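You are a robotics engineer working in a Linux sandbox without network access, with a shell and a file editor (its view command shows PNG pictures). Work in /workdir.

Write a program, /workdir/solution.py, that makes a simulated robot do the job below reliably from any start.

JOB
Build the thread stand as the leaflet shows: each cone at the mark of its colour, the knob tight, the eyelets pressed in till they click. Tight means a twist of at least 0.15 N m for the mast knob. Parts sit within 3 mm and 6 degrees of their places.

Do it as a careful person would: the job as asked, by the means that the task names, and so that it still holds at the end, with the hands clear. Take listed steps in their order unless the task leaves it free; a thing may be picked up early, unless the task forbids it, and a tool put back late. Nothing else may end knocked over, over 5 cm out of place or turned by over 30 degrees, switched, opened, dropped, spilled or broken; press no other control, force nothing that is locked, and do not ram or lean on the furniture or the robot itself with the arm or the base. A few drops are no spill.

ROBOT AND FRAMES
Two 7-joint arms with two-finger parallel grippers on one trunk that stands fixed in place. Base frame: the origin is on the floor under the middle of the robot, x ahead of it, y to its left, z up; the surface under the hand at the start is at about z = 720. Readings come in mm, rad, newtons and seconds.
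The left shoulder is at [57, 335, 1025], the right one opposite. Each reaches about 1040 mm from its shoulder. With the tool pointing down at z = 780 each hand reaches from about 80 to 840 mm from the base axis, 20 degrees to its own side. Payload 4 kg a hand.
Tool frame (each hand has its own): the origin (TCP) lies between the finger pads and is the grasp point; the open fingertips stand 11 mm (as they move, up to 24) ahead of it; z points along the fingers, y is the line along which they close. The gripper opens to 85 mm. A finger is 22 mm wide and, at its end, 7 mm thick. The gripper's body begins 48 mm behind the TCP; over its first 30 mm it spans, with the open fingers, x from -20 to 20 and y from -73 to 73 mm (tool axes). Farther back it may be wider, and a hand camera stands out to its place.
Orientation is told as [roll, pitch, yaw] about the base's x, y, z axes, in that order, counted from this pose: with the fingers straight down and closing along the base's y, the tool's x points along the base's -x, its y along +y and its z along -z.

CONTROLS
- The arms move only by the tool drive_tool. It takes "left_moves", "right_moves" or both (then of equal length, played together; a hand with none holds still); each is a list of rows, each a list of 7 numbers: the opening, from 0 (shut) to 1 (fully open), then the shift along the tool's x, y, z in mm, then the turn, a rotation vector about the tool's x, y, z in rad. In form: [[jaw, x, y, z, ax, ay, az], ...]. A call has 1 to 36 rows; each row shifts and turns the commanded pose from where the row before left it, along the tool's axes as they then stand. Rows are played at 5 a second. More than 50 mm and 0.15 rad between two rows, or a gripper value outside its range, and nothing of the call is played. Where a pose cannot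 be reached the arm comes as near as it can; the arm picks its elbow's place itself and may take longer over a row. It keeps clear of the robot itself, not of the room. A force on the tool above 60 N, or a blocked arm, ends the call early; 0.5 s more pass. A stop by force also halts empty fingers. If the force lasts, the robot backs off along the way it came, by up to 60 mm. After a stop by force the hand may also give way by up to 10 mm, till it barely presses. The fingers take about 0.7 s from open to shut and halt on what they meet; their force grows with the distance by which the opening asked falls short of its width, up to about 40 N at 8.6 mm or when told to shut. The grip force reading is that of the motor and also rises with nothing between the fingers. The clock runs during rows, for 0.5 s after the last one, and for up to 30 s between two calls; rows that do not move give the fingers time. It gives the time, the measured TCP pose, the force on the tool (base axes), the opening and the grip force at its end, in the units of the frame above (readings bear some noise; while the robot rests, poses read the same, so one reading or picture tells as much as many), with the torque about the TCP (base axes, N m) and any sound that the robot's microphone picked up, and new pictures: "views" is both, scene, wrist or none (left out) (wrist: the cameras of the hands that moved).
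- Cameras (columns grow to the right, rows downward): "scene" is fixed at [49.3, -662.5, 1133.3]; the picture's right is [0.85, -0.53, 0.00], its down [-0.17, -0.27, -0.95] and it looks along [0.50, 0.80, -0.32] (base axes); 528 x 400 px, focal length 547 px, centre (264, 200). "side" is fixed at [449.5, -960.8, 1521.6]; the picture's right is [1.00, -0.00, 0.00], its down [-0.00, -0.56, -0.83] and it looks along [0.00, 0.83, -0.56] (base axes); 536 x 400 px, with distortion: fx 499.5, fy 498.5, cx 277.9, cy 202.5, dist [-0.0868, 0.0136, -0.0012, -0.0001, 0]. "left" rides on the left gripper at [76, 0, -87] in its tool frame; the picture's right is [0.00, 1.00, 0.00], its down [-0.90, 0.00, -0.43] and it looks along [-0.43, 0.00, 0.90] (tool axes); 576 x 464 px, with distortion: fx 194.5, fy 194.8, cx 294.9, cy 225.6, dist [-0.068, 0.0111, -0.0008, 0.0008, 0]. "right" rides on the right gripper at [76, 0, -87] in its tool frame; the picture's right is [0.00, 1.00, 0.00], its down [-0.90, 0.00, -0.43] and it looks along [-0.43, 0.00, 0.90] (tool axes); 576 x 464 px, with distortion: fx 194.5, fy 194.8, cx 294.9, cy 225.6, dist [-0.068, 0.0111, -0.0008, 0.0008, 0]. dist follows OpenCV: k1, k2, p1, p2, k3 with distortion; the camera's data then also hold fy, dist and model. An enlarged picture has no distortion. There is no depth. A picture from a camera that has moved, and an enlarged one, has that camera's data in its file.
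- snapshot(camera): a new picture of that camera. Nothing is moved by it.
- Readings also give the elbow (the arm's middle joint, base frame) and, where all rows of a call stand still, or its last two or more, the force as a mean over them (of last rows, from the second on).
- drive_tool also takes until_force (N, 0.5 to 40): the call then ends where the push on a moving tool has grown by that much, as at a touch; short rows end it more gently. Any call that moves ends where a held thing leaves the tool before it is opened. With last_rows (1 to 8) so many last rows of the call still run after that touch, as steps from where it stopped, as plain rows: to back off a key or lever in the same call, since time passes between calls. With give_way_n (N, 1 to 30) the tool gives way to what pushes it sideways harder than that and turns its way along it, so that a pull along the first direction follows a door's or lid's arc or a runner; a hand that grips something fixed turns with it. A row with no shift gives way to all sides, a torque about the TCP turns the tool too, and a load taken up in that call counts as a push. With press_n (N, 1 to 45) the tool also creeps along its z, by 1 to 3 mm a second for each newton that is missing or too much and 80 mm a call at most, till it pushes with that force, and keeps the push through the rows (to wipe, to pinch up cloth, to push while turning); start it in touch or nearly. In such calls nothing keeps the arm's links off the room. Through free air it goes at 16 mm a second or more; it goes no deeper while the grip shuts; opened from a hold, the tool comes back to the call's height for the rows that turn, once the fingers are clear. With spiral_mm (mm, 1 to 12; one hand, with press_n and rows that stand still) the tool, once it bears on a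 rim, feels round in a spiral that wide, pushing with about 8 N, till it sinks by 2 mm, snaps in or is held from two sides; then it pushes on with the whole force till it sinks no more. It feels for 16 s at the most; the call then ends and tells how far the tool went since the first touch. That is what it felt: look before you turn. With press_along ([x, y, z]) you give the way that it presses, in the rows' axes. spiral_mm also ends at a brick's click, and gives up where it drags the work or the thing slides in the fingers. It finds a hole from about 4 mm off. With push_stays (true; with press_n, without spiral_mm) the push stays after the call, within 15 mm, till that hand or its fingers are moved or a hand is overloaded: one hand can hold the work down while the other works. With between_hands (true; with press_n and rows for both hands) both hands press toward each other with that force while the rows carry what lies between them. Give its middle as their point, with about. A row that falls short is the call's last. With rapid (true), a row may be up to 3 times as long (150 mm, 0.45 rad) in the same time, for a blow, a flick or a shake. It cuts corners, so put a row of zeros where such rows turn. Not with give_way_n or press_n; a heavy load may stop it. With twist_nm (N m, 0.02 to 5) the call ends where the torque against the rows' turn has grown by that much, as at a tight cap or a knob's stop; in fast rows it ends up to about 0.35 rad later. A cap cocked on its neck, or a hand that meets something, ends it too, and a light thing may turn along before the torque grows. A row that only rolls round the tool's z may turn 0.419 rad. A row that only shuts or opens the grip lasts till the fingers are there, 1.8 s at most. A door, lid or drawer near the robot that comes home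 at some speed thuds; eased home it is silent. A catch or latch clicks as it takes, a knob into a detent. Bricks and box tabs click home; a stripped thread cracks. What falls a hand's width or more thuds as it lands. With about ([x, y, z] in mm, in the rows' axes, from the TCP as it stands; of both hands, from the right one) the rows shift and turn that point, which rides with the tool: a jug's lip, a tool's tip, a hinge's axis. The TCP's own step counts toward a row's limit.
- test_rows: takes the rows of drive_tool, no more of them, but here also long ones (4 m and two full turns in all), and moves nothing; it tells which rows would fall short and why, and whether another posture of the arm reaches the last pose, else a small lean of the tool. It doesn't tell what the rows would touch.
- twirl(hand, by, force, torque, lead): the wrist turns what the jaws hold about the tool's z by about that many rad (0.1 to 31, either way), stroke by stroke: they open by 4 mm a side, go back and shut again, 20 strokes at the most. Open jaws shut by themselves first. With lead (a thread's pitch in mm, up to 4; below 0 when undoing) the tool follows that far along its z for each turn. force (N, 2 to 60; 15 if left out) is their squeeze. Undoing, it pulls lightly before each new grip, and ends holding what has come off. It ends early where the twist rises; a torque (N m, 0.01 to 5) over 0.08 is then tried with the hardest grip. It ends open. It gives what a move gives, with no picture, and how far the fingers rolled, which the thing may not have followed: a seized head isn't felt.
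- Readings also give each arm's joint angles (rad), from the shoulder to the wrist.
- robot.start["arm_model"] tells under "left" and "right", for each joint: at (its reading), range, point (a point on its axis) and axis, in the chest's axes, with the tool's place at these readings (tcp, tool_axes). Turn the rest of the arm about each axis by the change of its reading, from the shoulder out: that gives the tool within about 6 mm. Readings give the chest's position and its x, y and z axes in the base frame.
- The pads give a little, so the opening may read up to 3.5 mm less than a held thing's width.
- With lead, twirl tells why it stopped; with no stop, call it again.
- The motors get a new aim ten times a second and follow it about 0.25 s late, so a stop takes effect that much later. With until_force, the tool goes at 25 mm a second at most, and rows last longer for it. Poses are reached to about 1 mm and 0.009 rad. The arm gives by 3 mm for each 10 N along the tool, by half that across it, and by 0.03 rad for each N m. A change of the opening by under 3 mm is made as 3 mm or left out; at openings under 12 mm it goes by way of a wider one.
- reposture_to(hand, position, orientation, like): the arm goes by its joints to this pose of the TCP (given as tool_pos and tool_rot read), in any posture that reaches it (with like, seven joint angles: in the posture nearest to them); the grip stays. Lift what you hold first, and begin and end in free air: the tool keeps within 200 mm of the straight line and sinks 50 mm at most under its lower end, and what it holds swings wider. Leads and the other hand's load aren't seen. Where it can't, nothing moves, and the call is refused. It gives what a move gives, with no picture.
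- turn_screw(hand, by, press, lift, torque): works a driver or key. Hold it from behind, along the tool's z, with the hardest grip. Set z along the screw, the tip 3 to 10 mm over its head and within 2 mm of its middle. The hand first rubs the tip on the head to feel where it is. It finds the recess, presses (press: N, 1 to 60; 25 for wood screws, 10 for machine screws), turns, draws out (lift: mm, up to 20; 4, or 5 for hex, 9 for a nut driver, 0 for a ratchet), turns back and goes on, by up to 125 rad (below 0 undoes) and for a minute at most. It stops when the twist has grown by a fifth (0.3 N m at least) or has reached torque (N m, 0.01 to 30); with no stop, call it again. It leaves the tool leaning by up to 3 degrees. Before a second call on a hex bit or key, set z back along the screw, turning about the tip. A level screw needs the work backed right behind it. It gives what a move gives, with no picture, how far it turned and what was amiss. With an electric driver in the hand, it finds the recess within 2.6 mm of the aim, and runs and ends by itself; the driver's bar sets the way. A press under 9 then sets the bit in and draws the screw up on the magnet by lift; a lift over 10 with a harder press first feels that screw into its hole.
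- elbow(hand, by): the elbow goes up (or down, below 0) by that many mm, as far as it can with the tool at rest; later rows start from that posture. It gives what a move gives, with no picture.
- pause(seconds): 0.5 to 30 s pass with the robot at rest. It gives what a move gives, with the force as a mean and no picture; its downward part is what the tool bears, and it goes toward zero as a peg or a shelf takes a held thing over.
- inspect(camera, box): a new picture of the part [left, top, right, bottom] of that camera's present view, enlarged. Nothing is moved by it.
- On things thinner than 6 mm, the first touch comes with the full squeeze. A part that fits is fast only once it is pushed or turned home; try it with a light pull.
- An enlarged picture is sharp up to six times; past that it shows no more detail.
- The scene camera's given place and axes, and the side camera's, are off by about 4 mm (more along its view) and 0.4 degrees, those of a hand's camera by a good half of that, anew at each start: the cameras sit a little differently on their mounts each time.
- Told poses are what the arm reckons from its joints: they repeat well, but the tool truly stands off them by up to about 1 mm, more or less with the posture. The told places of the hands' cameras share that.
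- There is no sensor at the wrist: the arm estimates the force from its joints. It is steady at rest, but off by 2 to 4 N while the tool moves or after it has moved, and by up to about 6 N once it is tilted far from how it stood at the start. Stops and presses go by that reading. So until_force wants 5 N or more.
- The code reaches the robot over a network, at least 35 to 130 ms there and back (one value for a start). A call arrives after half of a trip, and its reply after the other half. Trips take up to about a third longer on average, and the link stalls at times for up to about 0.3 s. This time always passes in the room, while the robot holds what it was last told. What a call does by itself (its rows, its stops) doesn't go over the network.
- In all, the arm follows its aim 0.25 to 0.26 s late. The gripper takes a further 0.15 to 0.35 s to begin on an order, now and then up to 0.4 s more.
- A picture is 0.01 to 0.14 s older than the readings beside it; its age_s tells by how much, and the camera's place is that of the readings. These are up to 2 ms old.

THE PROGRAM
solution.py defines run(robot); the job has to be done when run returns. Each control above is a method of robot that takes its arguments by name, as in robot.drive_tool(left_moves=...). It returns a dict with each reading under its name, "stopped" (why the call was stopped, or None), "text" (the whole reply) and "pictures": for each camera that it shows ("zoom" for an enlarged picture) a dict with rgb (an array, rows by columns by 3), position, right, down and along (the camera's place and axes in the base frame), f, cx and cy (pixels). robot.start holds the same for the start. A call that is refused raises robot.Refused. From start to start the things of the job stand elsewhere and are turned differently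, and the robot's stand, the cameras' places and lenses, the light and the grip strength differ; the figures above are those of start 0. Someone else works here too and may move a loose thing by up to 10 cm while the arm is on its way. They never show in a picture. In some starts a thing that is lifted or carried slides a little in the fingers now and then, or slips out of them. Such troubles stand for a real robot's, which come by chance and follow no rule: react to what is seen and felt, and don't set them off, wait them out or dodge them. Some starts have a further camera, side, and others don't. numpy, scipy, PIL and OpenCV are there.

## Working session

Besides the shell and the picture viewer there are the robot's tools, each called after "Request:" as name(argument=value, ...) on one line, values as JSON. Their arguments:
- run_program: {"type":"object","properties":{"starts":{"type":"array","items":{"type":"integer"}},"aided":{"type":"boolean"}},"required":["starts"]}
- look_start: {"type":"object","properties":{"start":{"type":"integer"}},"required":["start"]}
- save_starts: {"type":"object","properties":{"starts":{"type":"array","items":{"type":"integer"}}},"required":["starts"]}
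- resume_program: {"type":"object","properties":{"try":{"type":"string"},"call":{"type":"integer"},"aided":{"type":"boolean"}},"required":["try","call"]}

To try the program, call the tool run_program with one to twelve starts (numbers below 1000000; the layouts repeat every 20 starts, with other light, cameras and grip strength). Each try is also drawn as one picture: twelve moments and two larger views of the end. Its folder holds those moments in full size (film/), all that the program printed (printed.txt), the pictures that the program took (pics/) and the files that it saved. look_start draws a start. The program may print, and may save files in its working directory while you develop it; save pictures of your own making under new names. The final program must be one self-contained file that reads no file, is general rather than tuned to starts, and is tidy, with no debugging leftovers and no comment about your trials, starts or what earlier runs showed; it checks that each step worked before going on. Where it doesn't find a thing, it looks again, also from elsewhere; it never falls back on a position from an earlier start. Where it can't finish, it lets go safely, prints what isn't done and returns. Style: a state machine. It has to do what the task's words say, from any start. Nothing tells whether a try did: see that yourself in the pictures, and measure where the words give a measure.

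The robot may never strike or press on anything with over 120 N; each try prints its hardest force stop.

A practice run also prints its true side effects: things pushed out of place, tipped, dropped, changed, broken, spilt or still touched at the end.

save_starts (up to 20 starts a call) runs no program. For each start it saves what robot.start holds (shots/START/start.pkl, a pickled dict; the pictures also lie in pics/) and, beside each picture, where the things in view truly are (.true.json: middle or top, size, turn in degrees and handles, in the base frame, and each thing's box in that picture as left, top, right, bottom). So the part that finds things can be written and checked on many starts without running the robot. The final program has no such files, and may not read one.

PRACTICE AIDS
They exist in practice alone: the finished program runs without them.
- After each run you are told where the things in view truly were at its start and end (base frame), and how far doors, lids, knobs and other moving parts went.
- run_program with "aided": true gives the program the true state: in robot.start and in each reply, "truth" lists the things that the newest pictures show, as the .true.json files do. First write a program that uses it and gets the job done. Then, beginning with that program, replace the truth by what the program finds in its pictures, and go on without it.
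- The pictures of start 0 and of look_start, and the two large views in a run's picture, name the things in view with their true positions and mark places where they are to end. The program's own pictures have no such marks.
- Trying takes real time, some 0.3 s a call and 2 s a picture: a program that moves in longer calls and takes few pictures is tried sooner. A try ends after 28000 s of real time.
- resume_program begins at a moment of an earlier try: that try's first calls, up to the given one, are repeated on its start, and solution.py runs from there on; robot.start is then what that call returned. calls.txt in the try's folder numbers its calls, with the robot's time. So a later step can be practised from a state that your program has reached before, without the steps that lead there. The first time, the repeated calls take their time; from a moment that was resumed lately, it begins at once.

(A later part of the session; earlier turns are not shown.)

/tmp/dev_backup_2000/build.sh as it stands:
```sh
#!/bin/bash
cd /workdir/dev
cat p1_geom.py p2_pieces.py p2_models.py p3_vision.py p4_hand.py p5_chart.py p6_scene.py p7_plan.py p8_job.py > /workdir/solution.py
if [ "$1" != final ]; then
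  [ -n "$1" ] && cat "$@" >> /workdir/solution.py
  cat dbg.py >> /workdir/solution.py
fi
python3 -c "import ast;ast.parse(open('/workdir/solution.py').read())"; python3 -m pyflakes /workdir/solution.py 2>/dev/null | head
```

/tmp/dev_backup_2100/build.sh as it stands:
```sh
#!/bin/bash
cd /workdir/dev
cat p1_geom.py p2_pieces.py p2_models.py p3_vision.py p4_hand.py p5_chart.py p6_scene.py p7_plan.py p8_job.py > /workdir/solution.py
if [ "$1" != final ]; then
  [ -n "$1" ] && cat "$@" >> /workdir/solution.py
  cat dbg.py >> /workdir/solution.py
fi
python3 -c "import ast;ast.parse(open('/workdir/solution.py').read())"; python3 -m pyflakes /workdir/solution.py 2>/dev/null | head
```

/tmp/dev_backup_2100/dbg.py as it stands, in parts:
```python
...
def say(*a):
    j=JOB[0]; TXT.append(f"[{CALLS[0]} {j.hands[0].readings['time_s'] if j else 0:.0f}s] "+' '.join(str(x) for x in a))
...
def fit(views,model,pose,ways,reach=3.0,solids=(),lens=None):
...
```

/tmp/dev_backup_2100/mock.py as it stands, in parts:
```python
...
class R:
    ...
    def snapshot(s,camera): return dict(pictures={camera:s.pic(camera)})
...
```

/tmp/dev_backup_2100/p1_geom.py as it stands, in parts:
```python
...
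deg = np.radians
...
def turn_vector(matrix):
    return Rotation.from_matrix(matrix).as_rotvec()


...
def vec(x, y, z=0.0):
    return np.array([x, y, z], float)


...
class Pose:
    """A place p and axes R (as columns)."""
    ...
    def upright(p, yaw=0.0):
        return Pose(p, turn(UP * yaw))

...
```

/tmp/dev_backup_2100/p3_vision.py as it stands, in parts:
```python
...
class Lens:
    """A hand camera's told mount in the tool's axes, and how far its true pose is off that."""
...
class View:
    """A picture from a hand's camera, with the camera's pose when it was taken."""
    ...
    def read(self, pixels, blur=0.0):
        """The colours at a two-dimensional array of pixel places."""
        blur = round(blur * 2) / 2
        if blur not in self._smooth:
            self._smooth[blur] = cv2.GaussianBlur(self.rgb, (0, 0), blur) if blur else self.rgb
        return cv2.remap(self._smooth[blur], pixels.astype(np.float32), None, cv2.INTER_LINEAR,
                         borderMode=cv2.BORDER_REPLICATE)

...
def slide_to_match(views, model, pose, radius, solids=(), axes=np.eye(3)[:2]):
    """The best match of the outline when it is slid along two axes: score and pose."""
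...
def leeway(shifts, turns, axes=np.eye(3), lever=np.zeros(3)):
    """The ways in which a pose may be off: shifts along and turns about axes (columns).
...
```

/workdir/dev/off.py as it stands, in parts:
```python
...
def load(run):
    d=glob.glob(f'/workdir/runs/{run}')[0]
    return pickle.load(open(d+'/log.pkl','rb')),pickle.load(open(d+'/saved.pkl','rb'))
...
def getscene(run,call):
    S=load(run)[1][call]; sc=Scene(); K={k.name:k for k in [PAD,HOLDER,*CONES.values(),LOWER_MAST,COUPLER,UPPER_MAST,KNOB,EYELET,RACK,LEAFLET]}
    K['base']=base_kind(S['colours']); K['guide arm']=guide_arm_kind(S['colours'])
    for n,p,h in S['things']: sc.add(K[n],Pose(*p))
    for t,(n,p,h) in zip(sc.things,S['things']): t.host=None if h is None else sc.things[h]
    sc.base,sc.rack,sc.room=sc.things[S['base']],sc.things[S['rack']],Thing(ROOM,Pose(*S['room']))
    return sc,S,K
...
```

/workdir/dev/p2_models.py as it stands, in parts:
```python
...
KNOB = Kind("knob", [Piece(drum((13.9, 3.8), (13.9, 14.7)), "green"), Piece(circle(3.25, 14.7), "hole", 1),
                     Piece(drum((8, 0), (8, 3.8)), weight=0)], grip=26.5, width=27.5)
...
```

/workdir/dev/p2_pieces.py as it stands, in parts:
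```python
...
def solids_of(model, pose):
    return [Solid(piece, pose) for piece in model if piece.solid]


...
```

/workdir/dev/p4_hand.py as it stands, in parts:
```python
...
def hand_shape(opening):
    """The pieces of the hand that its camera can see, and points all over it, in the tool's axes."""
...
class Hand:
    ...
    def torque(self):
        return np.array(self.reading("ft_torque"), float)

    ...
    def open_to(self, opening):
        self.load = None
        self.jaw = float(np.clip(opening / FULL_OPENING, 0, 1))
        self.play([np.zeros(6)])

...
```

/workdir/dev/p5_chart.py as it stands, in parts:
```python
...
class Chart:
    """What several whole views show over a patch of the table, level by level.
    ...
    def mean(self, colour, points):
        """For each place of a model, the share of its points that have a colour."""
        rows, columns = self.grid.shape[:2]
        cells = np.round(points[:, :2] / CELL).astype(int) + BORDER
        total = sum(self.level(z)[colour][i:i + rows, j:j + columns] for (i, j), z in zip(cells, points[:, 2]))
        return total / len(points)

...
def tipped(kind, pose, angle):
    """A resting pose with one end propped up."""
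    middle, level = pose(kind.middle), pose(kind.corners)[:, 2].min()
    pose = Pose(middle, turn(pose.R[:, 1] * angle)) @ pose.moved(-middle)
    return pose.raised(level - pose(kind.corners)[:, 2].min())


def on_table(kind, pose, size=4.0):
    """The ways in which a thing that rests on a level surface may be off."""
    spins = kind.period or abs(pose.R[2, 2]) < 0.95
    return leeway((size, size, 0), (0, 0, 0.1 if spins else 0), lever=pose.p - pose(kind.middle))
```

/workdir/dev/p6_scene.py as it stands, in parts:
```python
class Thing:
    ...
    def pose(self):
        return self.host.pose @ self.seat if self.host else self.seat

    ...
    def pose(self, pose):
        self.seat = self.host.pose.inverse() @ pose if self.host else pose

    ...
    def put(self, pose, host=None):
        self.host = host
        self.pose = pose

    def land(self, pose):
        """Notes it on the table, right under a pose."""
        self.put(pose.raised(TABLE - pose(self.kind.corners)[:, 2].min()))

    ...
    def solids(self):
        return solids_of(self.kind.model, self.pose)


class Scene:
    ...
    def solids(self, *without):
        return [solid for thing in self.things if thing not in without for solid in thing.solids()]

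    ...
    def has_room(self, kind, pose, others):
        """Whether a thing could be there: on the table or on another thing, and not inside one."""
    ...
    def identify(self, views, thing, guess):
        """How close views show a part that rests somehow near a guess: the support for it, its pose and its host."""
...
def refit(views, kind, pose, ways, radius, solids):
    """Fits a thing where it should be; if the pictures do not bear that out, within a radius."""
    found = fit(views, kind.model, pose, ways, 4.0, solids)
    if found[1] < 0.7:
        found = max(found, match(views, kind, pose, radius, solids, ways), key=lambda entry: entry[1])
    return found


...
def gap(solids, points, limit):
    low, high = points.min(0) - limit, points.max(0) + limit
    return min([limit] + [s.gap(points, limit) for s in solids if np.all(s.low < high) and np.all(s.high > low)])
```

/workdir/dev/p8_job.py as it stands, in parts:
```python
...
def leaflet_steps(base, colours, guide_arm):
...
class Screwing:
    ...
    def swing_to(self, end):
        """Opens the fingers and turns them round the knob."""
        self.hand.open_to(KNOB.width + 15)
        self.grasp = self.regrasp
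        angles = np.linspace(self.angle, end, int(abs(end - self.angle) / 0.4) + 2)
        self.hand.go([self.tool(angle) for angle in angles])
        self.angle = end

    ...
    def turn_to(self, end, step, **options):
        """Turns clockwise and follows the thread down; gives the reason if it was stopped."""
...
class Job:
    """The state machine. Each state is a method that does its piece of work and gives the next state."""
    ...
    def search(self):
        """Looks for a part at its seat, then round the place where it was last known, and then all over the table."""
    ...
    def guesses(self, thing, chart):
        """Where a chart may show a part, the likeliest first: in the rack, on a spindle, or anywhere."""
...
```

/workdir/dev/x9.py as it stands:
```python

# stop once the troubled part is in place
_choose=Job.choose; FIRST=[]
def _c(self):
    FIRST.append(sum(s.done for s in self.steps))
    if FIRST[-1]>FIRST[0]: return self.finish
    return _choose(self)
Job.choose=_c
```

Request:
resume_program(try="029_start784", call=425, aided=true)

```text
start 784: the program ran to its end; ended at 941 s after 168 calls; force stops 0; side effects: none; picture: runs/030_start784/film.png
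truly, at the start (base frame, mm): thread stand base middle [540.0, -36.0, 762.0], turned -88.0 degrees; rubber pad middle [420.0, 179.0, 724.0], turned 3.0 degrees; cone holder middle [764.0, -309.0, 740.0], turned -96.0 degrees; blue thread cone middle [502.0, 215.0, 774.0], turned -97.0 degrees; rubber pad middle [280.0, 9.0, 724.0], turned 109.0 degrees; cone holder middle [438.0, -358.0, 740.0], turned -24.0 degrees; red thread cone middle [582.0, 232.0, 774.0], turned -90.0 degrees; rubber pad middle [313.0, 226.0, 724.0], turned -119.0 degrees; cone holder middle [315.0, -168.0, 740.0], turned -152.0 degrees; yellow thread cone middle [581.0, 151.0, 774.0], turned -85.0 degrees; lower mast middle [495.0, -235.0, 787.0], turned -77.0 degrees; mast coupler middle [442.0, -434.0, 752.0], turned 176.0 degrees; threaded mast middle [540.0, -225.0, 798.0], turned -77.0 degrees; guide arm middle [390.0, 16.0, 730.0], turned -101.0 degrees; mast knob middle [568.0, -329.0, 727.0], turned -41.0 degrees; thread eyelet middle [386.0, -260.0, 752.0], turned -77.0 degrees
truly, at the end (base frame, mm): thread stand base middle [540.0, -36.0, 762.0], turned -88.0 degrees; rubber pad middle [529.0, -37.0, 738.0], turned -24.0 degrees; blue thread cone middle [526.0, 42.0, 797.0], turned -110.0 degrees; rubber pad middle [532.0, -115.0, 738.0], turned 80.0 degrees; cone holder middle [532.0, -115.0, 763.0], turned 7.0 degrees; red thread cone middle [529.0, -37.0, 797.0], turned -103.0 degrees; rubber pad middle [526.0, 42.0, 738.0], turned -133.0 degrees; cone holder middle [529.0, -36.0, 763.0], turned -149.0 degrees; yellow thread cone middle [532.0, -115.0, 797.0], turned -132.0 degrees; lower mast middle [583.0, -35.0, 794.0], turned 93.0 degrees; mast coupler middle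 [582.0, -35.0, 856.0], turned -177.0 degrees; threaded mast middle [579.0, -35.0, 929.0], turned -87.0 degrees; guide arm middle [550.0, -35.0, 977.0], turned -89.0 degrees; mast knob middle [576.0, -35.0, 995.0], turned -79.0 degrees; thread eyelet middle [386.0, -260.0, 752.0], turned -77.0 degrees; thread eyelet middle [420.0, -252.0, 752.0], turned -77.0 degrees
Not finished, because None. Not in place: eyelet, eyelet, eyelet.
1608s real [] 0
```

```bash
cd /workdir; grep "TW\|HEARD\|run_down" runs/030_start784/log.txt | cut -c1-200; echo; grep -n "run_down\|tighten\|  F " runs/029_start784/log.txt | cut -c1-150 | head -40
```

```text
[449 737s] run_down:knob angle -0.00 in 1.15..-4.40 h 5.70 T [ 0.3  -0.11 -0.06] F [-0.1 -0.3  2.9] j7 1.33
[450 745s] run_down:knob angle -4.40 in 1.15..-4.40 h 5.00 T [ 0.33 -0.07 -0.06] F [ 1.5 -0.4 -1.6] j7 -2.726
[454 757s] run_down:knob angle -0.69 in 1.15..-4.40 h 4.71 T [ 0.27 -0.12  0.01] F [ 0.3 -0.4 -0.9] j7 0.944
[455 762s] run_down:knob angle -4.40 in 1.15..-4.40 h 4.12 T [ 0.36 -0.04 -0.13] F [1.3 0.6 3. ] j7 -2.419
[459 777s] run_down:knob angle -4.40 in 1.15..-4.40 h 3.23 T [ 0.38 -0.38  0.  ] F [ 0.3 -0.9  2.3] j7 -2.37
[463 791s] run_down:knob angle -4.40 in 1.15..-4.40 h 2.35 T [ 0.26 -0.08  0.09] F [-0.1 -0.1 -0.6] j7 -2.409
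[467 805s] run_down:knob angle -4.40 in 1.15..-4.40 h 1.47 T [ 0.22 -0.35 -0.02] F [ 1.2 -0.7  1.5] j7 -2.403
[472 827s] run_down:knob angle -4.40 in 1.15..-4.40 h 0.58 T [ 0.36 -0.39 -0.05] F [ 1.4 -0.3  1. ] j7 -2.793
[477 848s] run_down:knob angle -4.40 in 1.15..-4.40 h -0.30 T [ 0.32 -0.31 -0.06] F [1.  0.4 0.5] j7 -2.81
[483 860s]   TW 0 angle 23.4 handyaw -34.3 t -0.21 w 27.2 knob (-27.0, 995.0) mast (-92.0, 929.0) arm (-93.0, 977.0) base (-88.0, 762.0)
[486 862s]   TW 1 angle 19.9 handyaw -37.4 t -0.04 w 27.2 knob (-30.0, 997.0) mast (-95.0, 930.0) arm (-96.0, 978.0) base (-88.0, 762.0)
[489 864s]   TW 2 angle 16.5 handyaw -41.1 t 0.20 w 27.2 knob (-34.0, 997.0) mast (-98.0, 931.0) arm (-99.0, 979.0) base (-88.0, 762.0)
[492 867s]   TW 3 angle 13.1 handyaw -44.4 t 0.10 w 27.2 knob (-37.0, 997.0) mast (-99.0, 930.0) arm (-99.0, 978.0) base (-88.0, 762.0)
[495 869s]   TW 4 angle 9.6 handyaw -47.9 t 0.07 w 27.2 knob (-41.0, 997.0) mast (-100.0, 930.0) arm (-100.0, 978.0) base (-88.0, 762.0)
[498 871s]   TW 5 angle 6.2 handyaw -50.9 t 0.10 w 27.2 knob (-44.0, 996.0) mast (-100.0, 930.0) arm (-101.0, 978.0) base (-88.0, 762.0)
[501 873s]   TW 6 angle 2.7 handyaw -54.6 t 0.10 w 27.2 knob (-47.0, 996.0) mast (-101.0, 929.0) arm (-102.0, 978.0) base (-88.0, 762.0)
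[504 875s]   TW 7 angle -0.7 handyaw -57.9 t 0.28 w 27.2 knob (-51.0, 996.0) mast (-101.0, 930.0) arm (-102.0, 978.0) base (-88.0, 762.0)
[507 877s]   TW 8 angle -4.1 handyaw -61.3 t 0.23 w 27.2 knob (-54.0, 996.0) mast (-102.0, 930.0) arm (-103.0, 978.0) base (-88.0, 762.0)
[510 878s]   TW 9 angle -7.6 handyaw -64.6 t 0.29 w 27.2 knob (-57.0, 996.0) mast (-103.0, 930.0) arm (-103.0, 978.0) base (-88.0, 762.0)
[513 880s]   TW 10 angle -11.0 handyaw -68.2 t 0.35 w 27.2 knob (-61.0, 996.0) mast (-103.0, 930.0) arm (-104.0, 978.0) base (-88.0, 762.0)
[516 882s]   TW 11 angle -14.4 handyaw -71.5 t 0.33 w 27.2 knob (-64.0, 996.0) mast (-104.0, 930.0) arm (-105.0, 978.0) base (-88.0, 762.0)
[519 884s]   TW 12 angle -17.9 handyaw -74.9 t 0.40 w 27.2 knob (-68.0, 996.0) mast (-104.0, 930.0) arm (-105.0, 978.0) base (-88.0, 762.0)
[522 886s]   TW 13 angle -21.3 handyaw -78.2 t 0.29 w 27.2 knob (-71.0, 996.0) mast (-105.0, 930.0) arm (-106.0, 978.0) base (-88.0, 762.0)
[525 888s]   TW 14 angle -24.8 handyaw -81.5 t 0.36 w 27.2 knob (-74.0, 996.0) mast (-105.0, 930.0) arm (-106.0, 978.0) base (-88.0, 762.0)
[528 890s]   TW 15 angle -28.2 handyaw -84.7 t 0.57 w 27.2 knob (-77.0, 996.0) mast (-106.0, 929.0) arm (-107.0, 978.0) base (-88.0, 762.0)
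[531 892s]   TW 16 angle -31.6 handyaw -88.3 t 0.46 w 27.5 knob (-81.0, 996.0) mast (-106.0, 929.0) arm (-107.0, 978.0) base (-88.0, 762.0)
[534 894s]   TW 17 angle -35.1 handyaw -91.8 t 0.47 w 27.5 knob (-84.0, 996.0) mast (-107.0, 929.0) arm (-108.0, 978.0) base (-88.0, 762.0)
[537 896s]   TW 18 angle -38.5 handyaw -95.3 t 0.41 w 27.5 knob (-85.0, 996.0) mast (-106.0, 930.0) arm (-107.0, 978.0) base (-88.0, 762.0)
[540 898s]   TW 19 angle -41.9 handyaw -98.7 t 0.40 w 27.5 knob (-85.0, 996.0) mast (-106.0, 930.0) arm (-106.0, 978.0) base (-88.0, 762.0)
[543 900s]   TW 20 angle -45.4 handyaw -102.4 t 0.27 w 28.0 knob (-85.0, 996.0) mast (-104.0, 930.0) arm (-105.0, 978.0) base (-88.0, 762.0)
[546 902s]   TW 21 angle -48.8 handyaw -106.0 t 0.21 w 27.5 knob (-83.0, 996.0) mast (-102.0, 930.0) arm (-103.0, 978.0) base (-88.0, 762.0)
[549 904s]   TW 22 angle -52.3 handyaw -109.9 t 0.10 w 26.9 knob (-78.0, 997.0) mast (-97.0, 930.0) arm (-98.0, 978.0) base (-88.0, 762.0)
[552 906s]   TW 23 angle -55.7 handyaw -113.2 t 0.10 w 26.9 knob (-80.0, 997.0) mast (-99.0, 931.0) arm (-100.0, 979.0) base (-88.0, 762.0)
[555 908s]   TW 24 angle -59.1 handyaw -116.6 t 0.13 w 26.9 knob (-82.0, 997.0) mast (-101.0, 931.0) arm (-102.0, 979.0) base (-88.0, 762.0)
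[558 910s]   TW 25 angle -62.6 handyaw -119.7 t 0.32 w 26.4 knob (-84.0, 998.0) mast (-103.0, 931.0) arm (-104.0, 979.0) base (-88.0, 762.0)
[561 912s]   TW 26 angle -66.0 handyaw -123.0 t 0.32 w 26.4 knob (-87.0, 997.0) mast (-105.0, 931.0) arm (-106.0, 979.0) base (-88.0, 762.0)
[564 914s]   TW 27 angle -69.4 handyaw -126.3 t 0.39 w 26.9 knob (-89.0, 997.0) mast (-106.0, 931.0) arm (-107.0, 979.0) base (-88.0, 762.0)
[567 915s]   TW 28 angle -72.9 handyaw -129.7 t 0.46 w 26.9 knob (-91.0, 997.0) mast (-107.0, 931.0) arm (-108.0, 979.0) base (-88.0, 762.0)
[570 917s]   TW 29 angle -76.3 handyaw -133.0 t 0.51 w 26.9 knob (-94.0, 997.0) mast (-108.0, 931.0) arm (-109.0, 979.0) base (-88.0, 762.0)
[573 919s]   TW 30 angle -79.8 handyaw -136.2 t 0.62 w 27.2 knob (-96.0, 997.0) mast (-109.0, 931.0) arm (-110.0, 979.0) base (-88.0, 762.0)
[576 921s]   TW 31 angle -83.2 handyaw -140.1 t 0.46 w 27.2 knob (-97.0, 997.0) mast (-108.0, 931.0) arm (-109.0, 979.0) base (-88.0, 762.0)
[579 923s]   TW 32 angle -86.6 handyaw -143.6 t 0.36 w 27.5 knob (-97.0, 998.0) mast (-107.0, 931.0) arm (-108.0, 979.0) base (-88.0, 762.0)
[582 925s]   TW 33 angle -90.1 handyaw -146.9 t 0.34 w 28.0 knob (-97.0, 997.0) mast (-106.0, 931.0) arm (-107.0, 979.0) base (-88.0, 762.0)

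111:[159 280s]   STOP stopped in row 32 (right hand): the force on the tool changed by as much as was asked; the commanded pose now  F [-0.4, 0.0, 0.0
133:[185 318s]   STOP stopped in row 32 (right hand): the force on the tool changed by as much as was asked; the commanded pose now  F [0.3, -0.5, 1.2
156:[215 377s]   STOP stopped in row 32 (right hand): the force on the tool changed by as much as was asked; the commanded pose now  F [-0.5, -0.9, 1.
336:[447 737s] run_down:knob angle -0.00 in 1.15..-4.40 h 5.48 T [ 0.31  0.1  -0.05] F [-0.7 -1.2  4. ] j7 1.332
337:[448 744s] run_down:knob angle -4.40 in 1.15..-4.40 h 4.78 T [ 0.02 -0.4  -0.03] F [ 0.1 -0.1 -2.5] j7 -2.724
338:[452 758s] run_down:knob angle -4.40 in 1.15..-4.40 h 3.89 T [ 0.23 -0.01  0.05] F [-0.1 -0.1  3.5] j7 -2.403
339:[456 772s] run_down:knob angle -4.40 in 1.15..-4.40 h 3.01 T [ 0.23 -0.07 -0.12] F [ 0.  -0.4  1.6] j7 -2.412
341:[460 790s] run_down:knob angle -4.40 in 1.15..-4.40 h 2.13 T [ 0.34 -0.32 -0.05] F [-0.6 -0.8 -0.4] j7 -2.391
342:[464 804s] run_down:knob angle -4.40 in 1.15..-4.40 h 1.24 T [ 0.12 -0.02  0.06] F [ 1.6  0.1 -1. ] j7 -2.393
343:[469 829s] run_down:knob angle -4.40 in 1.15..-4.40 h 0.36 T [ 0.29 -0.23 -0.11] F [-0.3  0.3  0.3] j7 -2.742
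345:[474 855s] run_down:knob angle -4.40 in 1.15..-4.40 h -0.52 T [ 0.17 -0.3   0.02] F [0.4 0.1 0.5] j7 -2.758
348:[478 867s] tighten:knob angle 0.25 in 1.15..-4.40 h -0.67 T [ 0.15 -0.1   0.07] F [ 0.5  0.2 -0.6] j7 1.529
349:[479 868s]   F [ 0.6  0.2 -0.6] T [ 0.19 -0.1   0.07] h -0.1 w 27.2
350:[481 870s]   F [2.1 1.3 0. ] T [ 0.32 -0.23  0.17] h -0.0 w 27.2
351:[483 872s]   F [ 2.   0.9 -0.7] T [ 0.3  -0.18  0.15] h -0.0 w 27.2
352:[485 874s]   F [2.8 0.8 0.3] T [ 0.3  -0.25  0.2 ] h 0.1 w 27.2
353:[487 876s]   F [ 1.8  0.  -0.3] T [ 0.38 -0.44  0.17] h 0.1 w 27.2
354:[489 878s]   F [ 1.7 -0.2  0. ] T [ 0.26 -0.3   0.31] h 0.0 w 27.2
355:[490 879s]   F [ 1.6 -0.2  0. ] T [ 0.24 -0.28  0.3 ] h 0.0 w 27.2
356:[492 880s]   F [ 2.4 -0.4  0.1] T [ 0.28 -0.29  0.23] h 0.1 w 27.2
357:[494 882s]   F [ 3.3 -0.5 -0.4] T [ 0.37 -0.49  0.31] h 0.1 w 27.2
359:[496 884s]   F [ 3.  -0.1 -0.1] T [ 0.37 -0.08  0.31] h 0.1 w 27.2
360:[498 886s]   F [ 2.6 -0.5 -0.5] T [ 0.37 -0.29  0.3 ] h 0.1 w 27.2
361:[500 888s]   F [ 3.3 -0.8 -0.9] T [ 0.28 -0.3   0.38] h 0.1 w 27.2
362:[501 889s]   F [ 3.1 -0.7 -1. ] T [ 0.28 -0.32  0.33] h 0.1 w 27.2
363:[502 890s]   F [ 3.1 -0.7 -1. ] T [ 0.26 -0.31  0.29] h 0.1 w 27.2
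364:[504 892s]   F [ 2.6  0.2 -0.5] T [ 0.24 -0.29  0.34] h 0.1 w 27.2
365:[505 893s]   F [ 2.5  0.2 -0.4] T [ 0.25 -0.28  0.29] h 0.0 w 27.2
366:[507 895s]   F [ 2.8 -0.2 -0.5] T [ 0.31 -0.06  0.45] h 0.0 w 27.2
367:[508 896s]   F [ 2.6 -0.2 -0.6] T [ 0.33 -0.1   0.41] h 0.0 w 27.2
368:[509 897s]   F [ 2.6 -0.3 -0.6] T [ 0.32 -0.07  0.39] h 0.0 w 27.2
395:[542 943s]   F [-4.5 -7.2 14.8] T [ 0.19 -0.08 -0.12] h -4.3 w 15.7
396:[544 945s]   F [-6.6 -9.9 20.8] T [ 0.16 -0.13 -0.08] h -5.2 w 15.7
398:[546 947s]   F [ -7.9 -11.3  23.6] T [ 0.05 -0.12 -0.1 ] h -6.1 w 15.7
399:[548 949s]   F [-1.1 -0.2 -1.2] T [ 0.31 -0.15 -0.14] h 0.4 w 15.7
404:[551 952s]   F [-0.8 -0.8 -2.3] T [ 0.32 -0.11 -0.17] h 5.1 w 15.2
429:[582 997s]   F [-5.7 -0.1 18.6] T [ 0.12  0.02 -0.09] h -1.5 w 15.2
430:[584 999s]   F [-6.6 -0.4 21.7] T [ 0.16 -0.08 -0.09] h -1.7 w 15.2
431:[586 1001s]   F [-7.6 -0.5 24.7] T [ 0.13 -0.04 -0.08] h -2.1 w 15.2
432:[588 1003s]   F [-1.2  0.6  1.4] T [ 0.24 -0.2   0.01] h 0.2 w 15.2
```

```bash
cd /workdir/dev; cat > t13.py <<'E'
# the tilted guide arm of 028_start784, from its pictures
exec(open('/workdir/dev/off.py').read())
import json
sc,S,K=getscene('029_start784',391)
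def pv(name,hand,width,d='028_start784'):
    p=json.load(open(f'/workdir/runs/{d}/pics/{name}.json')); p['rgb']=cv2.imread(f'/workdir/runs/{d}/pics/{name}.png')[:,:,::-1]
    H=S['hands'][hand]; lens=Lens(Pose(*H['mount'])); lens.error=Pose(*H['err']); v=View(p,lens); v.hand_solids=solids_of(hand_shape(round(width))[0],v.tool); return v
th=[t for t in sc.things if t.kind.name=='guide arm'][0]
job=Job.__new__(Job); job.scene=sc; job.steps=leaflet_steps(sc.base,S['colours'],K['guide arm'])
for s,i in zip(job.steps,S['steps']): s.thing=None if i is None else sc.things[i]
def ps(p): return f"{p.p} rot {np.degrees(turn_vector(p.R@Pose.upright((0,0,0),p.yaw).R.T)).round(0)} yaw {np.degrees(p.yaw):.1f} tilt {np.degrees(p.tilt):.1f}"
if __name__=='__main__':
    V=[pv(f'{n}_zoom','left',50) for n in (496,499,502)]
    place=vec(450,-20,720); th.land(Pose(place,th.pose.R))
    t0=time.time(); G=job.guesses(th,Chart(V,place-200,place+200,sc.solids(th))); print(time.time()-t0)
    W=[pv(f'{n}_zoom','left',50) for n in (506,509,512)]; A=pv('548_zoom','left',0)
    for g in G[:3]:
        t0=time.time(); s,p,h=sc.identify(W,th,g)
        print(f"{ps(g.pose)} -> {s:.2f} {ps(p)} {time.time()-t0:.0f}s", 'approach',refit([A],th.kind,p,on_table(th.kind,p),12,sc.solids(th))[1])
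    for g in G[:1]:
      for ang in (-30,-20,-10,10,20,30):
        p=tipped(th.kind,g.pose,deg(ang)); p=slide_to_match(W,th.kind.model,p,15,sc.solids(th))[1]
        for reach in (12.,6.): p,s=fit(W,th.kind.model,p,leeway((4,4,8),(.15,.15,.15),lever=p.p-p(th.kind.middle)),reach,sc.solids(th))
        print(ang,f'{s:.2f}',ps(p),sc.has_room(th.kind,p,sc.solids(th)),gap(sc.solids(th),p(th.kind.skin),1.),p(th.kind.skin)[:,2].min(),refit([A],th.kind,p,on_table(th.kind,p),12,sc.solids(th))[1])
E
python3 t13.py; cd ..; grep -h "run_down" runs/0*/log.txt | python3 -c "
import sys,re,numpy as np
T=[(float(re.search(r' h (\S+)',l).group(1)),float(re.search(r'T \[(.*?)\]',l).group(1).split()[2])) for l in sys.stdin if 'T [' in l]
T=np.array(T); t=T[T[:,0]>.5,1]; print(len(t),t.mean(),t.std(),np.percentile(t,[0,5,50,95,99,100]))"
```

```text
31.21921396255493
[450. -20. 720.] rot [0. 0. 0.] yaw -11.4 tilt 0.0 -> 0.30 [400.43   1.73 756.38] rot [  -6. -154.   -0.] yaw -2.2 tilt 154.2 71s approach 0.33474848977325816
[498.2   -2.27 734.  ] rot [0. 0. 0.] yaw -3.1 tilt 0.0 -> 0.62 [499.61  -2.   740.32] rot [ -1. -18.   0.] yaw -2.2 tilt 18.1 81s approach 0.7587569381989477
[495.42   1.64 755.85] rot [ 10. 169.   0.] yaw 176.5 tilt 169.5 -> 0.62 [499.61  -2.   740.31] rot [ -1. -18.   0.] yaw -2.2 tilt 18.1 76s approach 0.7586870689085959
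-30 0.05 [445.01 -35.61 738.94] rot [  3. -21.  -1.] yaw -3.6 tilt 20.9 True 1.0 709.195131076837 0.09461785038480408
-20 0.07 [448.74 -36.66 734.26] rot [-2. -9.  0.] yaw -3.0 tilt 8.8 True 1.0 721.655610827209 0.10163771657860127
-10 0.07 [448.72 -36.77 733.7 ] rot [-1. -8.  0.] yaw -3.1 tilt 8.1 True 1.0 722.9054926109039 0.10571798188218699
10 0.05 [446.17 -23.6  724.68] rot [3. 8. 0.] yaw -5.4 tilt 8.7 True 1.0 722.4352304639112 0.06783463383980734
20 0.05 [444.84 -23.53 730.27] rot [-3. 13. -0.] yaw -5.0 tilt 13.0 False 1.0 726.8614372482307 0.08795207575319501
30 0.06 [440.98 -23.32 718.55] rot [ 1. 31. -0.] yaw -4.1 tilt 31.3 True 1.0 712.1335253323713 0.07071765195789141
125 0.00584 0.11049839093851095 [-0.24   -0.148  -0.01    0.198   0.3184  0.36  ]
```

```bash
cd /workdir/dev; cat p7_plan.py; cd ..; grep -H "run_down" runs/0*/log.txt | python3 -c "
import sys,re,numpy as np
for l in sys.stdin:
    if 'T [' in l and float(re.search(r' h (\S+)',l).group(1))>.5 and float(re.search(r'T \[(.*?)\]',l).group(1).split()[2])>.14: print(l[5:170].strip())"
```

```text
# ---------------------------------------------------------------- grips and routes

CLEARANCE = 20.0
CRUISING_HEIGHT = 125.0
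FINGER_ROOM = 13.0
GENTLE, STEEPEST = deg(25), deg(62)
LEANS = deg([0, -18, 18, -36, 36])
# How far aside a part is offered at each try, in the direction that the camera judges worst.
RETRIES = (0.0, 1.8, -1.8, 3.4, -3.4)


class Move:
    """How a part gets somewhere.

    grasp is the tool's pose in the part's axes, and seat the part's last pose in the axes of
    its host, or in the base frame if it is to rest on the table. rest is a way in which it can
    be put on the table with this grasp. A rough move only frees a part from a tight place; its
    span is what the fingers then have between them, 0 if they are shut and drag it along a way.
    """

    def __init__(self, hand, thing, grasp, seat, host=None, entry=0.0, gap=15.0, rest=Pose(), span=None, way=()):
        self.hand, self.thing, self.grasp, self.rest = hand, thing, grasp, rest
        self.seat, self.host, self.entry, self.gap, self.way = seat, host, entry, gap, way
        self.rough, self.span = span is not None, thing.kind.width if span is None else span
        self.swings, self.misses = False, 0

    @property
    def target(self):
        return self.host.pose @ self.seat if self.host else self.seat

    @property
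    def axis(self):
        return self.target.R[:, 2] if self.host else UP

    def over(self, height):
        """The tool's pose that has the held part at a height over its seat; after a miss, a little aside."""
        tool = self.target.moved(self.axis * height) @ self.hand.hold.inverse()
        return tool.moved(np.cross(tool.R[:, 1], self.axis) * RETRIES[self.misses])

    @property
    def height(self):
        """How high over its seat the held part is."""
        return float((self.hand.held.p - self.target.p) @ self.axis)


def grasp_from_above(kind, yaw, lean):
    """The tool's pose in the axes of an upright part, leaning about the line of closing."""
    pivot = finger_length(kind.width) - 6
    tips = Pose.tool((0, 0, kind.grip - pivot + 11 * abs(np.sin(lean))), yaw)
    return tips @ Pose(R=turn((0, lean, 0))) @ Pose((0, 0, -pivot))


def fingertips(kind, tool):
    """The height of the lower corner of the fingertips that hold a kind of part."""
    tip = finger_length(kind.width)
    return tool([(-11, 0, tip), (11, 0, tip)])[:, 2].min()


def fall(kind, pose, grasp):
    """How high over a resting pose a part has to be let go for the fingertips to clear the table."""
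    return max(0.0, pose(kind.corners)[:, 2].min() + 0.7 - fingertips(kind, pose @ grasp))


def grasp_aslant(kind, yaw, lean, first, last):
    """The grasp at a steep lean that covers most of a part in two poses. Onto its side, the part may fall a little."""
    tip = finger_length(kind.width)
    band = np.linspace(kind.grip - tip, min(kind.height, kind.grip), 15)[:, None] * UP
    middle = Pose.tool(band.mean(0), yaw) @ Pose(R=turn((0, lean, 0)))
    best = (-np.inf, None)
    for depth, side in itertools.product(np.arange(-2.0, 13.0), np.arange(-8.0, 9.0, 2.0)):
        tool = middle @ Pose((side, 0, depth - tip))
        height = fall(kind, last, tool)
        if not fall(kind, first, tool) and height <= (12 if 0.1 < last.tilt < 2 < first.tilt else 0):
            x, _, z = tool.inverse()(band).T
            merit = np.mean((np.abs(x) < 10) & (z < tip - 1)) + 0.01 * (depth - abs(side))
            if merit > 0.28:
                best = max(best, (merit - height / 4, tool), key=lambda entry: entry[0])
    return best[1]


@functools.lru_cache
def grasps_between(kind, first, last):
    """The grasps that can hold a part in both of two resting poses."""
    grasps = []
    for yaw, lean in itertools.product((0, np.pi), deg(range(-165, 181, 15))):
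        tool = Pose.tool((0, 0, 0), yaw) @ Pose(R=turn((0, lean, 0)))
        if min((first @ tool).tilt, (last @ tool).tilt) > np.pi - STEEPEST:
            grasps.append(grasp_aslant(kind, yaw, lean, first, last))
    body = hand_shape(round(kind.width + FINGER_ROOM))[1]
    body = body[body[:, 2] < -30]
    return [grasp for grasp in grasps if grasp and all(
        (pose @ grasp)(body)[:, 2].min() + fall(kind, pose, grasp) > pose(kind.corners)[:, 2].min() + 2
        for pose in (first, last))]


def can_take(hand, kind, rest, pose, solids):
    """Whether a hand could take a resting part with a grasp that brings it nearer to upright, or keeps it so."""
    return any(strain(hand, pose @ grasp, 60.0, kind.width + FINGER_ROOM, solids) < (110 if rest.tilt < 0.1 else 190)
               for better in kind.rests if better.tilt < max(rest.tilt - 0.5, 0.1)
               for grasp in grasps_between(kind, rest, better))


def holds_on(thing):
    """Level tool poses all round the middle of a resting part and, if it is long, round places near its ends."""
    kind = thing.kind
    reach = max(kind.height / 2 - 14, 0) * (abs(thing.pose.R[2, 2]) < 0.7)
    return [Pose.tool(thing.pose(kind.middle + UP * along), yaw)
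            for along in {0, reach, -reach} for yaw in np.arange(0, 6.2, deg(15))]


def leaning(level, lean, span):
    """The tool's pose that leans from a level one and has the lower edge of its fingertips at that height."""
    return level.raised(11 * abs(np.sin(lean))) @ Pose(R=turn((0, lean, 0))) @ Pose((0, 0, -finger_length(span)))


def clear_rise(kind, pose, tool):
    """How far the open hand has to rise from its grip to be over a part."""
    return pose(kind.corners)[:, 2].max() - fingertips(kind, tool) + 5


def lean_of(tool):
    """The turn, in its own axes, that took a tool away from pointing straight down."""
    return turn_vector(Pose.tool(tool.p, tool.yaw).R.T @ tool.R)


def gentle(lean):
    """As much of a lean as the hand keeps on its way."""
    return lean * GENTLE / max(np.linalg.norm(lean), GENTLE)


def strain(hand, tool, rise, opening, solids):
    """How awkward it is to bring the open hand down to a pose from a height; inf if it cannot be done."""
    lean = np.pi - tool.tilt
    if lean > STEEPEST:
        return np.inf
    slack = min(hand.arm.slack(tool), hand.arm.slack(tool.raised(rise)))
    wind = np.degrees(np.pi - abs(np.pi - hand.arm.winding(tool)) - 0.6 * max(0, lean - deg(16)))
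    points, astray = tool(hand_shape(round(opening))[1]), 0.0
    if lean > GENTLE:
        # The wrist keeps off the trunk and the other arm, and can straighten on its way up.
        wrist = tool((0, 0, -WRIST_LENGTH))
        eased = Pose.tool(tool.p, tool.yaw).raised(CRUISING_HEIGHT) @ Pose(R=turn(gentle(lean_of(tool))))
        slack = min(slack, wrist[0] - 210, hand.side * wrist[1] + 200, hand.arm.slack(eased))
        low_down = points[points[:, 2] < TABLE + 160, 1]
        astray = np.abs(low_down - np.clip(low_down, *hand.bounds)).max(initial=0)
    if slack < 0 or wind < 14:
        return np.inf
    low, high = points.min(0) - 14, points.max(0) + 14
    # Points under a solid have passed it on their way down.
    gaps = np.array([14] + [solid.gap(np.maximum(points, (-np.inf, -np.inf, solid.low[2] + 1)), 14)
                            for solid in solids if np.all(solid.low < high) and np.all(solid.high > low)])
    if gaps.min() < -0.5:
        return np.inf
    across = max(0, -hand.side * tool.p[1] - 100)
    balks = sum(balk.raised(tool.p[2] - balk.p[2]).distance(tool) < 40 for balk in hand.balks)
    return (max(0, 30 - slack) ** 2 / 30 + max(0, 40 - wind) ** 2 / 15 + ((14 - gaps) ** 2).sum() / 2
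            + across / 3 + 2 * astray + 80 * balks + (2 + 10 * balks) * np.degrees(lean))


def best_grip(hands, kind, grasps, starts, ends, rise, solids, run=1):
    """The easiest way to take a part from one of its starts to one of its ends.

    A part that is to be turned at its end needs a run of neighbouring ends within reach.
    Gives the cost, the hand, the grasp and the numbers of the start and the end.
    """
    opening, best = kind.width + FINGER_ROOM, (np.inf, None, None, 0, 0)
    body, fingers = solids_of(kind.model, Pose()), hand_shape(round(opening))[1]
    for grasp in grasps:
        height = fall(kind, ends[0], grasp) if ends[0].tilt > GENTLE else 0.0
        picks, puts = [start @ grasp for start in starts], [(end @ grasp).raised(height) for end in ends]
        leaning = sum(2 * np.degrees(np.pi - max(tool.tilt for tool in tools)) for tools in (picks, puts))
        if leaning > best[0] or gap(body, grasp(fingers), 1.0) < 0:
            continue
        for hand in hands:
            first = np.array([strain(hand, tool, clear_rise(kind, start, tool) + 10, opening, solids)
                              for start, tool in zip(starts, picks)])
            if first.min() >= best[0]:
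                continue
            last = np.array([strain(hand, tool, max(rise, clear_rise(kind, end, tool)), opening, solids)
                             + 8 * (1 - np.cos(tool.yaw)) for end, tool in zip(ends, puts)])
            last = np.max([np.roll(last, k - run // 2) for k in range(run)], axis=0)
            turning = np.subtract.outer(*[[hand.arm.winding(tool) for tool in tools] for tools in (picks, puts)])
            costs = first[:, None] + last + np.abs(turning) + 10 * height
            i, j = np.unravel_index(costs.argmin(), costs.shape)
            if costs[i, j] < best[0]:
                best = (costs[i, j], hand, grasp, i, j)
    return best


def route(hand, goal, solids):
    """Poses that lead from the hand's aim to a goal, up, across and down, clear of the solids."""
    arm, start = hand.arm, hand.aim
    points = hand_shape(round(hand.opening))[1]
    if hand.load:
        points = np.vstack([points, hand.hold(hand.load.kind.skin)])
    stride = 18.0 if hand.load else 28.0
    ends = [(pose.p[:2], gap(solids, pose(points), CLEARANCE)) for pose in (start, goal)]
    # A stop is a place, the wrist's winding and the tool's lean.
    first, last = (np.r_[pose.p, arm.winding(pose), lean_of(pose)] for pose in (start, goal))

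    def pose_at(stop):
        pose = Pose.tool(stop[:3], arm.bearing(stop) + hand.side * stop[3]) @ Pose(R=turn(stop[4:]))
        return pose.raised(min(arm.headroom(pose), 0))

    def aloft(stop, level):
        eased, straight = (np.r_[stop[:2], level, stop[3], gentle(stop[4:]) * share] for share in (1, 0))
        return straight if arm.slack(pose_at(eased)) < min(arm.slack(pose_at(straight)) - 2, 30) else eased

    def path(level, inward):
        a, b = aloft(first, level), aloft(last, level)
        bends = [np.r_[min(stop[0], max(a[0], b[0]) - inward), stop[1:]] for stop in (a, b) if inward]
        stops, poses = [first, a, *bends, b, last], []
        for here, there in zip(stops, stops[1:]):
            change = there - here
            swing = abs(change[3]) + np.linalg.norm(change[4:])
            count = int(np.ceil(max(np.linalg.norm(change[:3]) / stride, swing / 0.1) - 1e-6))
            even = np.arange(1, count + 1) / max(count, 1)
            poses += [pose_at(here + change * t) for t in even - 0.4 * np.sin(2 * np.pi * even) / (2 * np.pi)]
        return poses[:-1] + [goal]

    def clear(pose, clearance, widening):
        need = min([clearance] + [room + widening * np.linalg.norm(pose.p[:2] - end) for end, room in ends])
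        return arm.slack(pose) > -1 and gap(solids, pose(points), CLEARANCE) >= need - 1.5

    lowest = max(start.p[2], goal.p[2])
    if np.linalg.norm((goal.p - start.p)[:2]) > 120:
        lowest = max(lowest, TABLE + CRUISING_HEIGHT + start.p[2] - start(points)[:, 2].min())
    choices = sorted(itertools.product(range(0, 330, 30), (0, 100, 200, 300)), key=lambda c: c[0] + 0.8 * c[1])
    for margins, (rise, inward) in itertools.product(((CLEARANCE, 0.25), (CLEARANCE, 0), (10, 0), (3, 0)), choices):
        poses = path(lowest + rise, inward)
        if all(clear(pose, *margins) for pose in poses[:-1]):
            return poses
    raise Trouble(f"no clear way for the {hand.name} hand")
016_start10/log.txt:[603 948s] run_down:knob angle -1.05 in 1.15..-1.05 h 2.25 T [ 0.52 -0.13  0.19] F [ 1.4 -0.5 -0.4] j7 -1.18
016_start10/log.txt:[619 997s] run_down:knob angle -1.05 in 1.15..-1.05 h 0.85 T [0.53 0.   0.19] F [1.5 1.6 0. ] j7 -1.18
016_start10/log.txt:[648 1056s] run_down:knob angle -0.01 in 1.19..-2.01 h 0.75 T [-0.14  0.16  0.19] F [2.  0.3 0.8] j7 -0.527
016_start16/log.txt:[643 975s] run_down:knob angle -4.65 in 0.85..-4.65 h 3.21 T [0.19 0.02 0.19] F [ 1.8  1.1 -0.1] j7 -2.29
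019_start226/log.txt:[445 723s] run_down:knob angle -0.00 in 1.35..-1.40 h 5.70 T [-0.06  0.05  0.36] F [ 0.  -0.2  3.9] j7 -0.066
019_start226/log.txt:[450 739s] run_down:knob angle -1.40 in 1.35..-1.40 h 5.04 T [ 0.35 -0.03  0.18] F [0.7 0.2 0.3] j7 -1.398
019_start226/log.txt:[454 752s] run_down:knob angle -1.40 in 1.35..-1.40 h 4.60 T [0.04 0.1  0.2 ] F [-0.3  0.6 -0.5] j7 -1.396
019_start226/log.txt:[466 791s] run_down:knob angle -1.40 in 1.35..-1.40 h 3.29 T [-0.13  0.29  0.34] F [-0.5 -0.7  2.6] j7 -1.389
019_start226/log.txt:[470 805s] run_down:knob angle -1.40 in 1.35..-1.40 h 2.85 T [0.14 0.21 0.22] F [0.6 0.  0.3] j7 -1.389
019_start226/log.txt:[474 819s] run_down:knob angle -1.40 in 1.35..-1.40 h 2.41 T [-0.23  0.22  0.19] F [-0.5 -0.3  0.4] j7 -1.379
019_start226/log.txt:[482 847s] run_down:knob angle -1.40 in 1.35..-1.40 h 1.54 T [-0.23  0.17  0.19] F [-0.4 -1.4 -0.1] j7 -1.386
019_start226/log.txt:[486 861s] run_down:knob angle -1.40 in 1.35..-1.40 h 1.10 T [-0.19  0.02  0.25] F [-0.5 -0.4  0.8] j7 -1.381
019_start275/log.txt:[455 742s] run_down:knob angle -0.00 in 1.35..-2.15 h 5.70 T [0.4  0.27 0.24] F [ 1.3 -2.3  3.1] j7 -0.34
019_start275/log.txt:[472 809s] run_down:knob angle -2.15 in 1.35..-2.15 h 3.13 T [ 0.49 -0.15  0.2 ] F [-2.  -2.6  0.3] j7 1.773
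```

```bash
cd /workdir/dev; cat > xt.py <<'E'

def _tighten(self):
    screwing, move = self.screwing, self.move; hand=move.hand
    if screwing.height > 0.8: return self.run_down
    def rel():
        r=self.robot.snapshot(camera=hand.name); T=r['truth']; T=T.get('things') if isinstance(T,dict) else T
        Y={x['name']:x['yaw'] for x in T}
        return Y.get('mast knob'),Y.get('threaded mast')
    def steps(n):
        out=[]
        for k in range(n):
            screwing.turn_to(screwing.angle - 0.06, 0.1); _pause(hand); out.append(hand.torque @ move.axis)
        return np.array(out)
    for n in (6,8,10,12):
        a0=screwing.angle; h0=screwing.height
        say('  TW loaded',f'{a0:.2f}',steps(n),rel()); a1=screwing.angle; h1=screwing.height
        hand.open_to(KNOB.width+15); _pause(hand); t=hand.torque@move.axis; _pause(hand); say(f'  TW released {t:.2f} {hand.torque@move.axis:.2f}',rel())
        screwing.swing_to(a0); say('  TW dry   ',f'{a0:.2f}',steps(n))
        screwing.swing_to(a1+.42); say('  TW dry2  ',steps(7))
        screwing.height=h1
        hand.open_to(KNOB.width-12)
    move.thing.put(move.target, move.host)
    screwing.swing_to(screwing.middle)
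    return self.let_go
Job.tighten=_tighten
E
./build.sh r.py xt.py x9.py
```

```text
(no output)
```

Request:
resume_program(try="029_start784", call=425, aided=true)

```text
start 784: the program ran to its end; ended at 1100 s after 305 calls; force stops 0; side effects: none; picture: runs/031_start784/film.png
truly, at the start (base frame, mm): thread stand base middle [540.0, -36.0, 762.0], turned -88.0 degrees; rubber pad middle [420.0, 179.0, 724.0], turned 3.0 degrees; cone holder middle [764.0, -309.0, 740.0], turned -96.0 degrees; blue thread cone middle [502.0, 215.0, 774.0], turned -97.0 degrees; rubber pad middle [280.0, 9.0, 724.0], turned 109.0 degrees; cone holder middle [438.0, -358.0, 740.0], turned -24.0 degrees; red thread cone middle [582.0, 232.0, 774.0], turned -90.0 degrees; rubber pad middle [313.0, 226.0, 724.0], turned -119.0 degrees; cone holder middle [315.0, -168.0, 740.0], turned -152.0 degrees; yellow thread cone middle [581.0, 151.0, 774.0], turned -85.0 degrees; lower mast middle [495.0, -235.0, 787.0], turned -77.0 degrees; mast coupler middle [442.0, -434.0, 752.0], turned 176.0 degrees; threaded mast middle [540.0, -225.0, 798.0], turned -77.0 degrees; guide arm middle [390.0, 16.0, 730.0], turned -101.0 degrees; mast knob middle [568.0, -329.0, 727.0], turned -41.0 degrees; thread eyelet middle [386.0, -260.0, 752.0], turned -77.0 degrees
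truly, at the end (base frame, mm): thread stand base middle [540.0, -36.0, 762.0], turned -88.0 degrees; rubber pad middle [529.0, -37.0, 738.0], turned -24.0 degrees; blue thread cone middle [526.0, 42.0, 797.0], turned -110.0 degrees; rubber pad middle [532.0, -115.0, 738.0], turned 80.0 degrees; red thread cone middle [529.0, -37.0, 797.0], turned -103.0 degrees; rubber pad middle [526.0, 42.0, 738.0], turned -133.0 degrees; yellow thread cone middle [532.0, -115.0, 797.0], turned -132.0 degrees; mast coupler middle [582.0, -35.0, 856.0], turned -177.0 degrees; threaded mast middle [579.0, -34.0, 929.0], turned -87.0 degrees; guide arm middle [550.0, -35.0, 977.0], turned -88.0 degrees; mast knob middle [576.0, -34.0, 995.0], turned -84.0 degrees; thread eyelet middle [386.0, -260.0, 752.0], turned -77.0 degrees; thread eyelet middle [420.0, -252.0, 752.0], turned -77.0 degrees; thread eyelet middle [454.0, -244.0, 752.0], turned -77.0 degrees; weight middle [327.0, -440.0, 738.0], turned -90.0 degrees; red tape gun middle [461.0, 374.0, 749.0], turned 10.0 degrees
Not finished, because None. Not in place: eyelet, eyelet, eyelet.
934s real [] 0
```

```bash
cd /workdir; grep "TW\|HEARD" runs/031_start784/log.txt | cut -c1-200
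```

```text
[493 877s]   TW loaded 0.16 [0.07 0.17 0.24 0.19 0.33 0.24] (-85.0, -103.0)
[497 880s]   TW released -0.07 -0.06 (-71.0, -88.0)
[511 893s]   TW dry    0.16 [-0.11 -0.05  0.02 -0.12 -0.15  0.01]
[527 908s]   TW dry2   [-0.06 -0.08 -0.04 -0.15 -0.08 -0.09 -0.11]
[545 924s]   TW loaded -0.20 [-0.13  0.02 -0.    0.24  0.16  0.31  0.3   0.35] (-96.0, -105.0)
[549 928s]   TW released -0.03 -0.03 (-79.0, -88.0)
[567 945s]   TW dry    -0.20 [-0.13 -0.06 -0.14 -0.14 -0.12 -0.06 -0.07 -0.08]
[583 960s]   TW dry2   [-0.16 -0.07 -0.11 -0.18 -0.06 -0.19 -0.1 ]
[605 980s]   TW loaded -0.68 [-0.1   0.03  0.13  0.18  0.32  0.15  0.15  0.13  0.19  0.15] (-96.0, -102.0)
[609 983s]   TW released -0.11 -0.12 (-81.0, -87.0)
[631 1004s]   TW dry    -0.68 [-0.03 -0.24 -0.13 -0.12 -0.08 -0.17 -0.05 -0.12 -0.11 -0.04]
[647 1019s]   TW dry2   [-0.02 -0.04  0.03 -0.05 -0.03 -0.05  0.04]
[673 1042s]   TW loaded -1.28 [0.04 0.17 0.13 0.17 0.39 0.35 0.33 0.15 0.15 0.19 0.14 0.31] (-100.0, -104.0)
[677 1046s]   TW released 0.01 0.03 (-84.0, -87.0)
[703 1070s]   TW dry    -1.28 [-0.04 -0.04 -0.1  -0.05 -0.04  0.03 -0.05 -0.03  0.07 -0.    0.02  0.07]
[719 1085s]   TW dry2   [-0.16 -0.04  0.08 -0.06 -0.05 -0.02 -0.02]
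```

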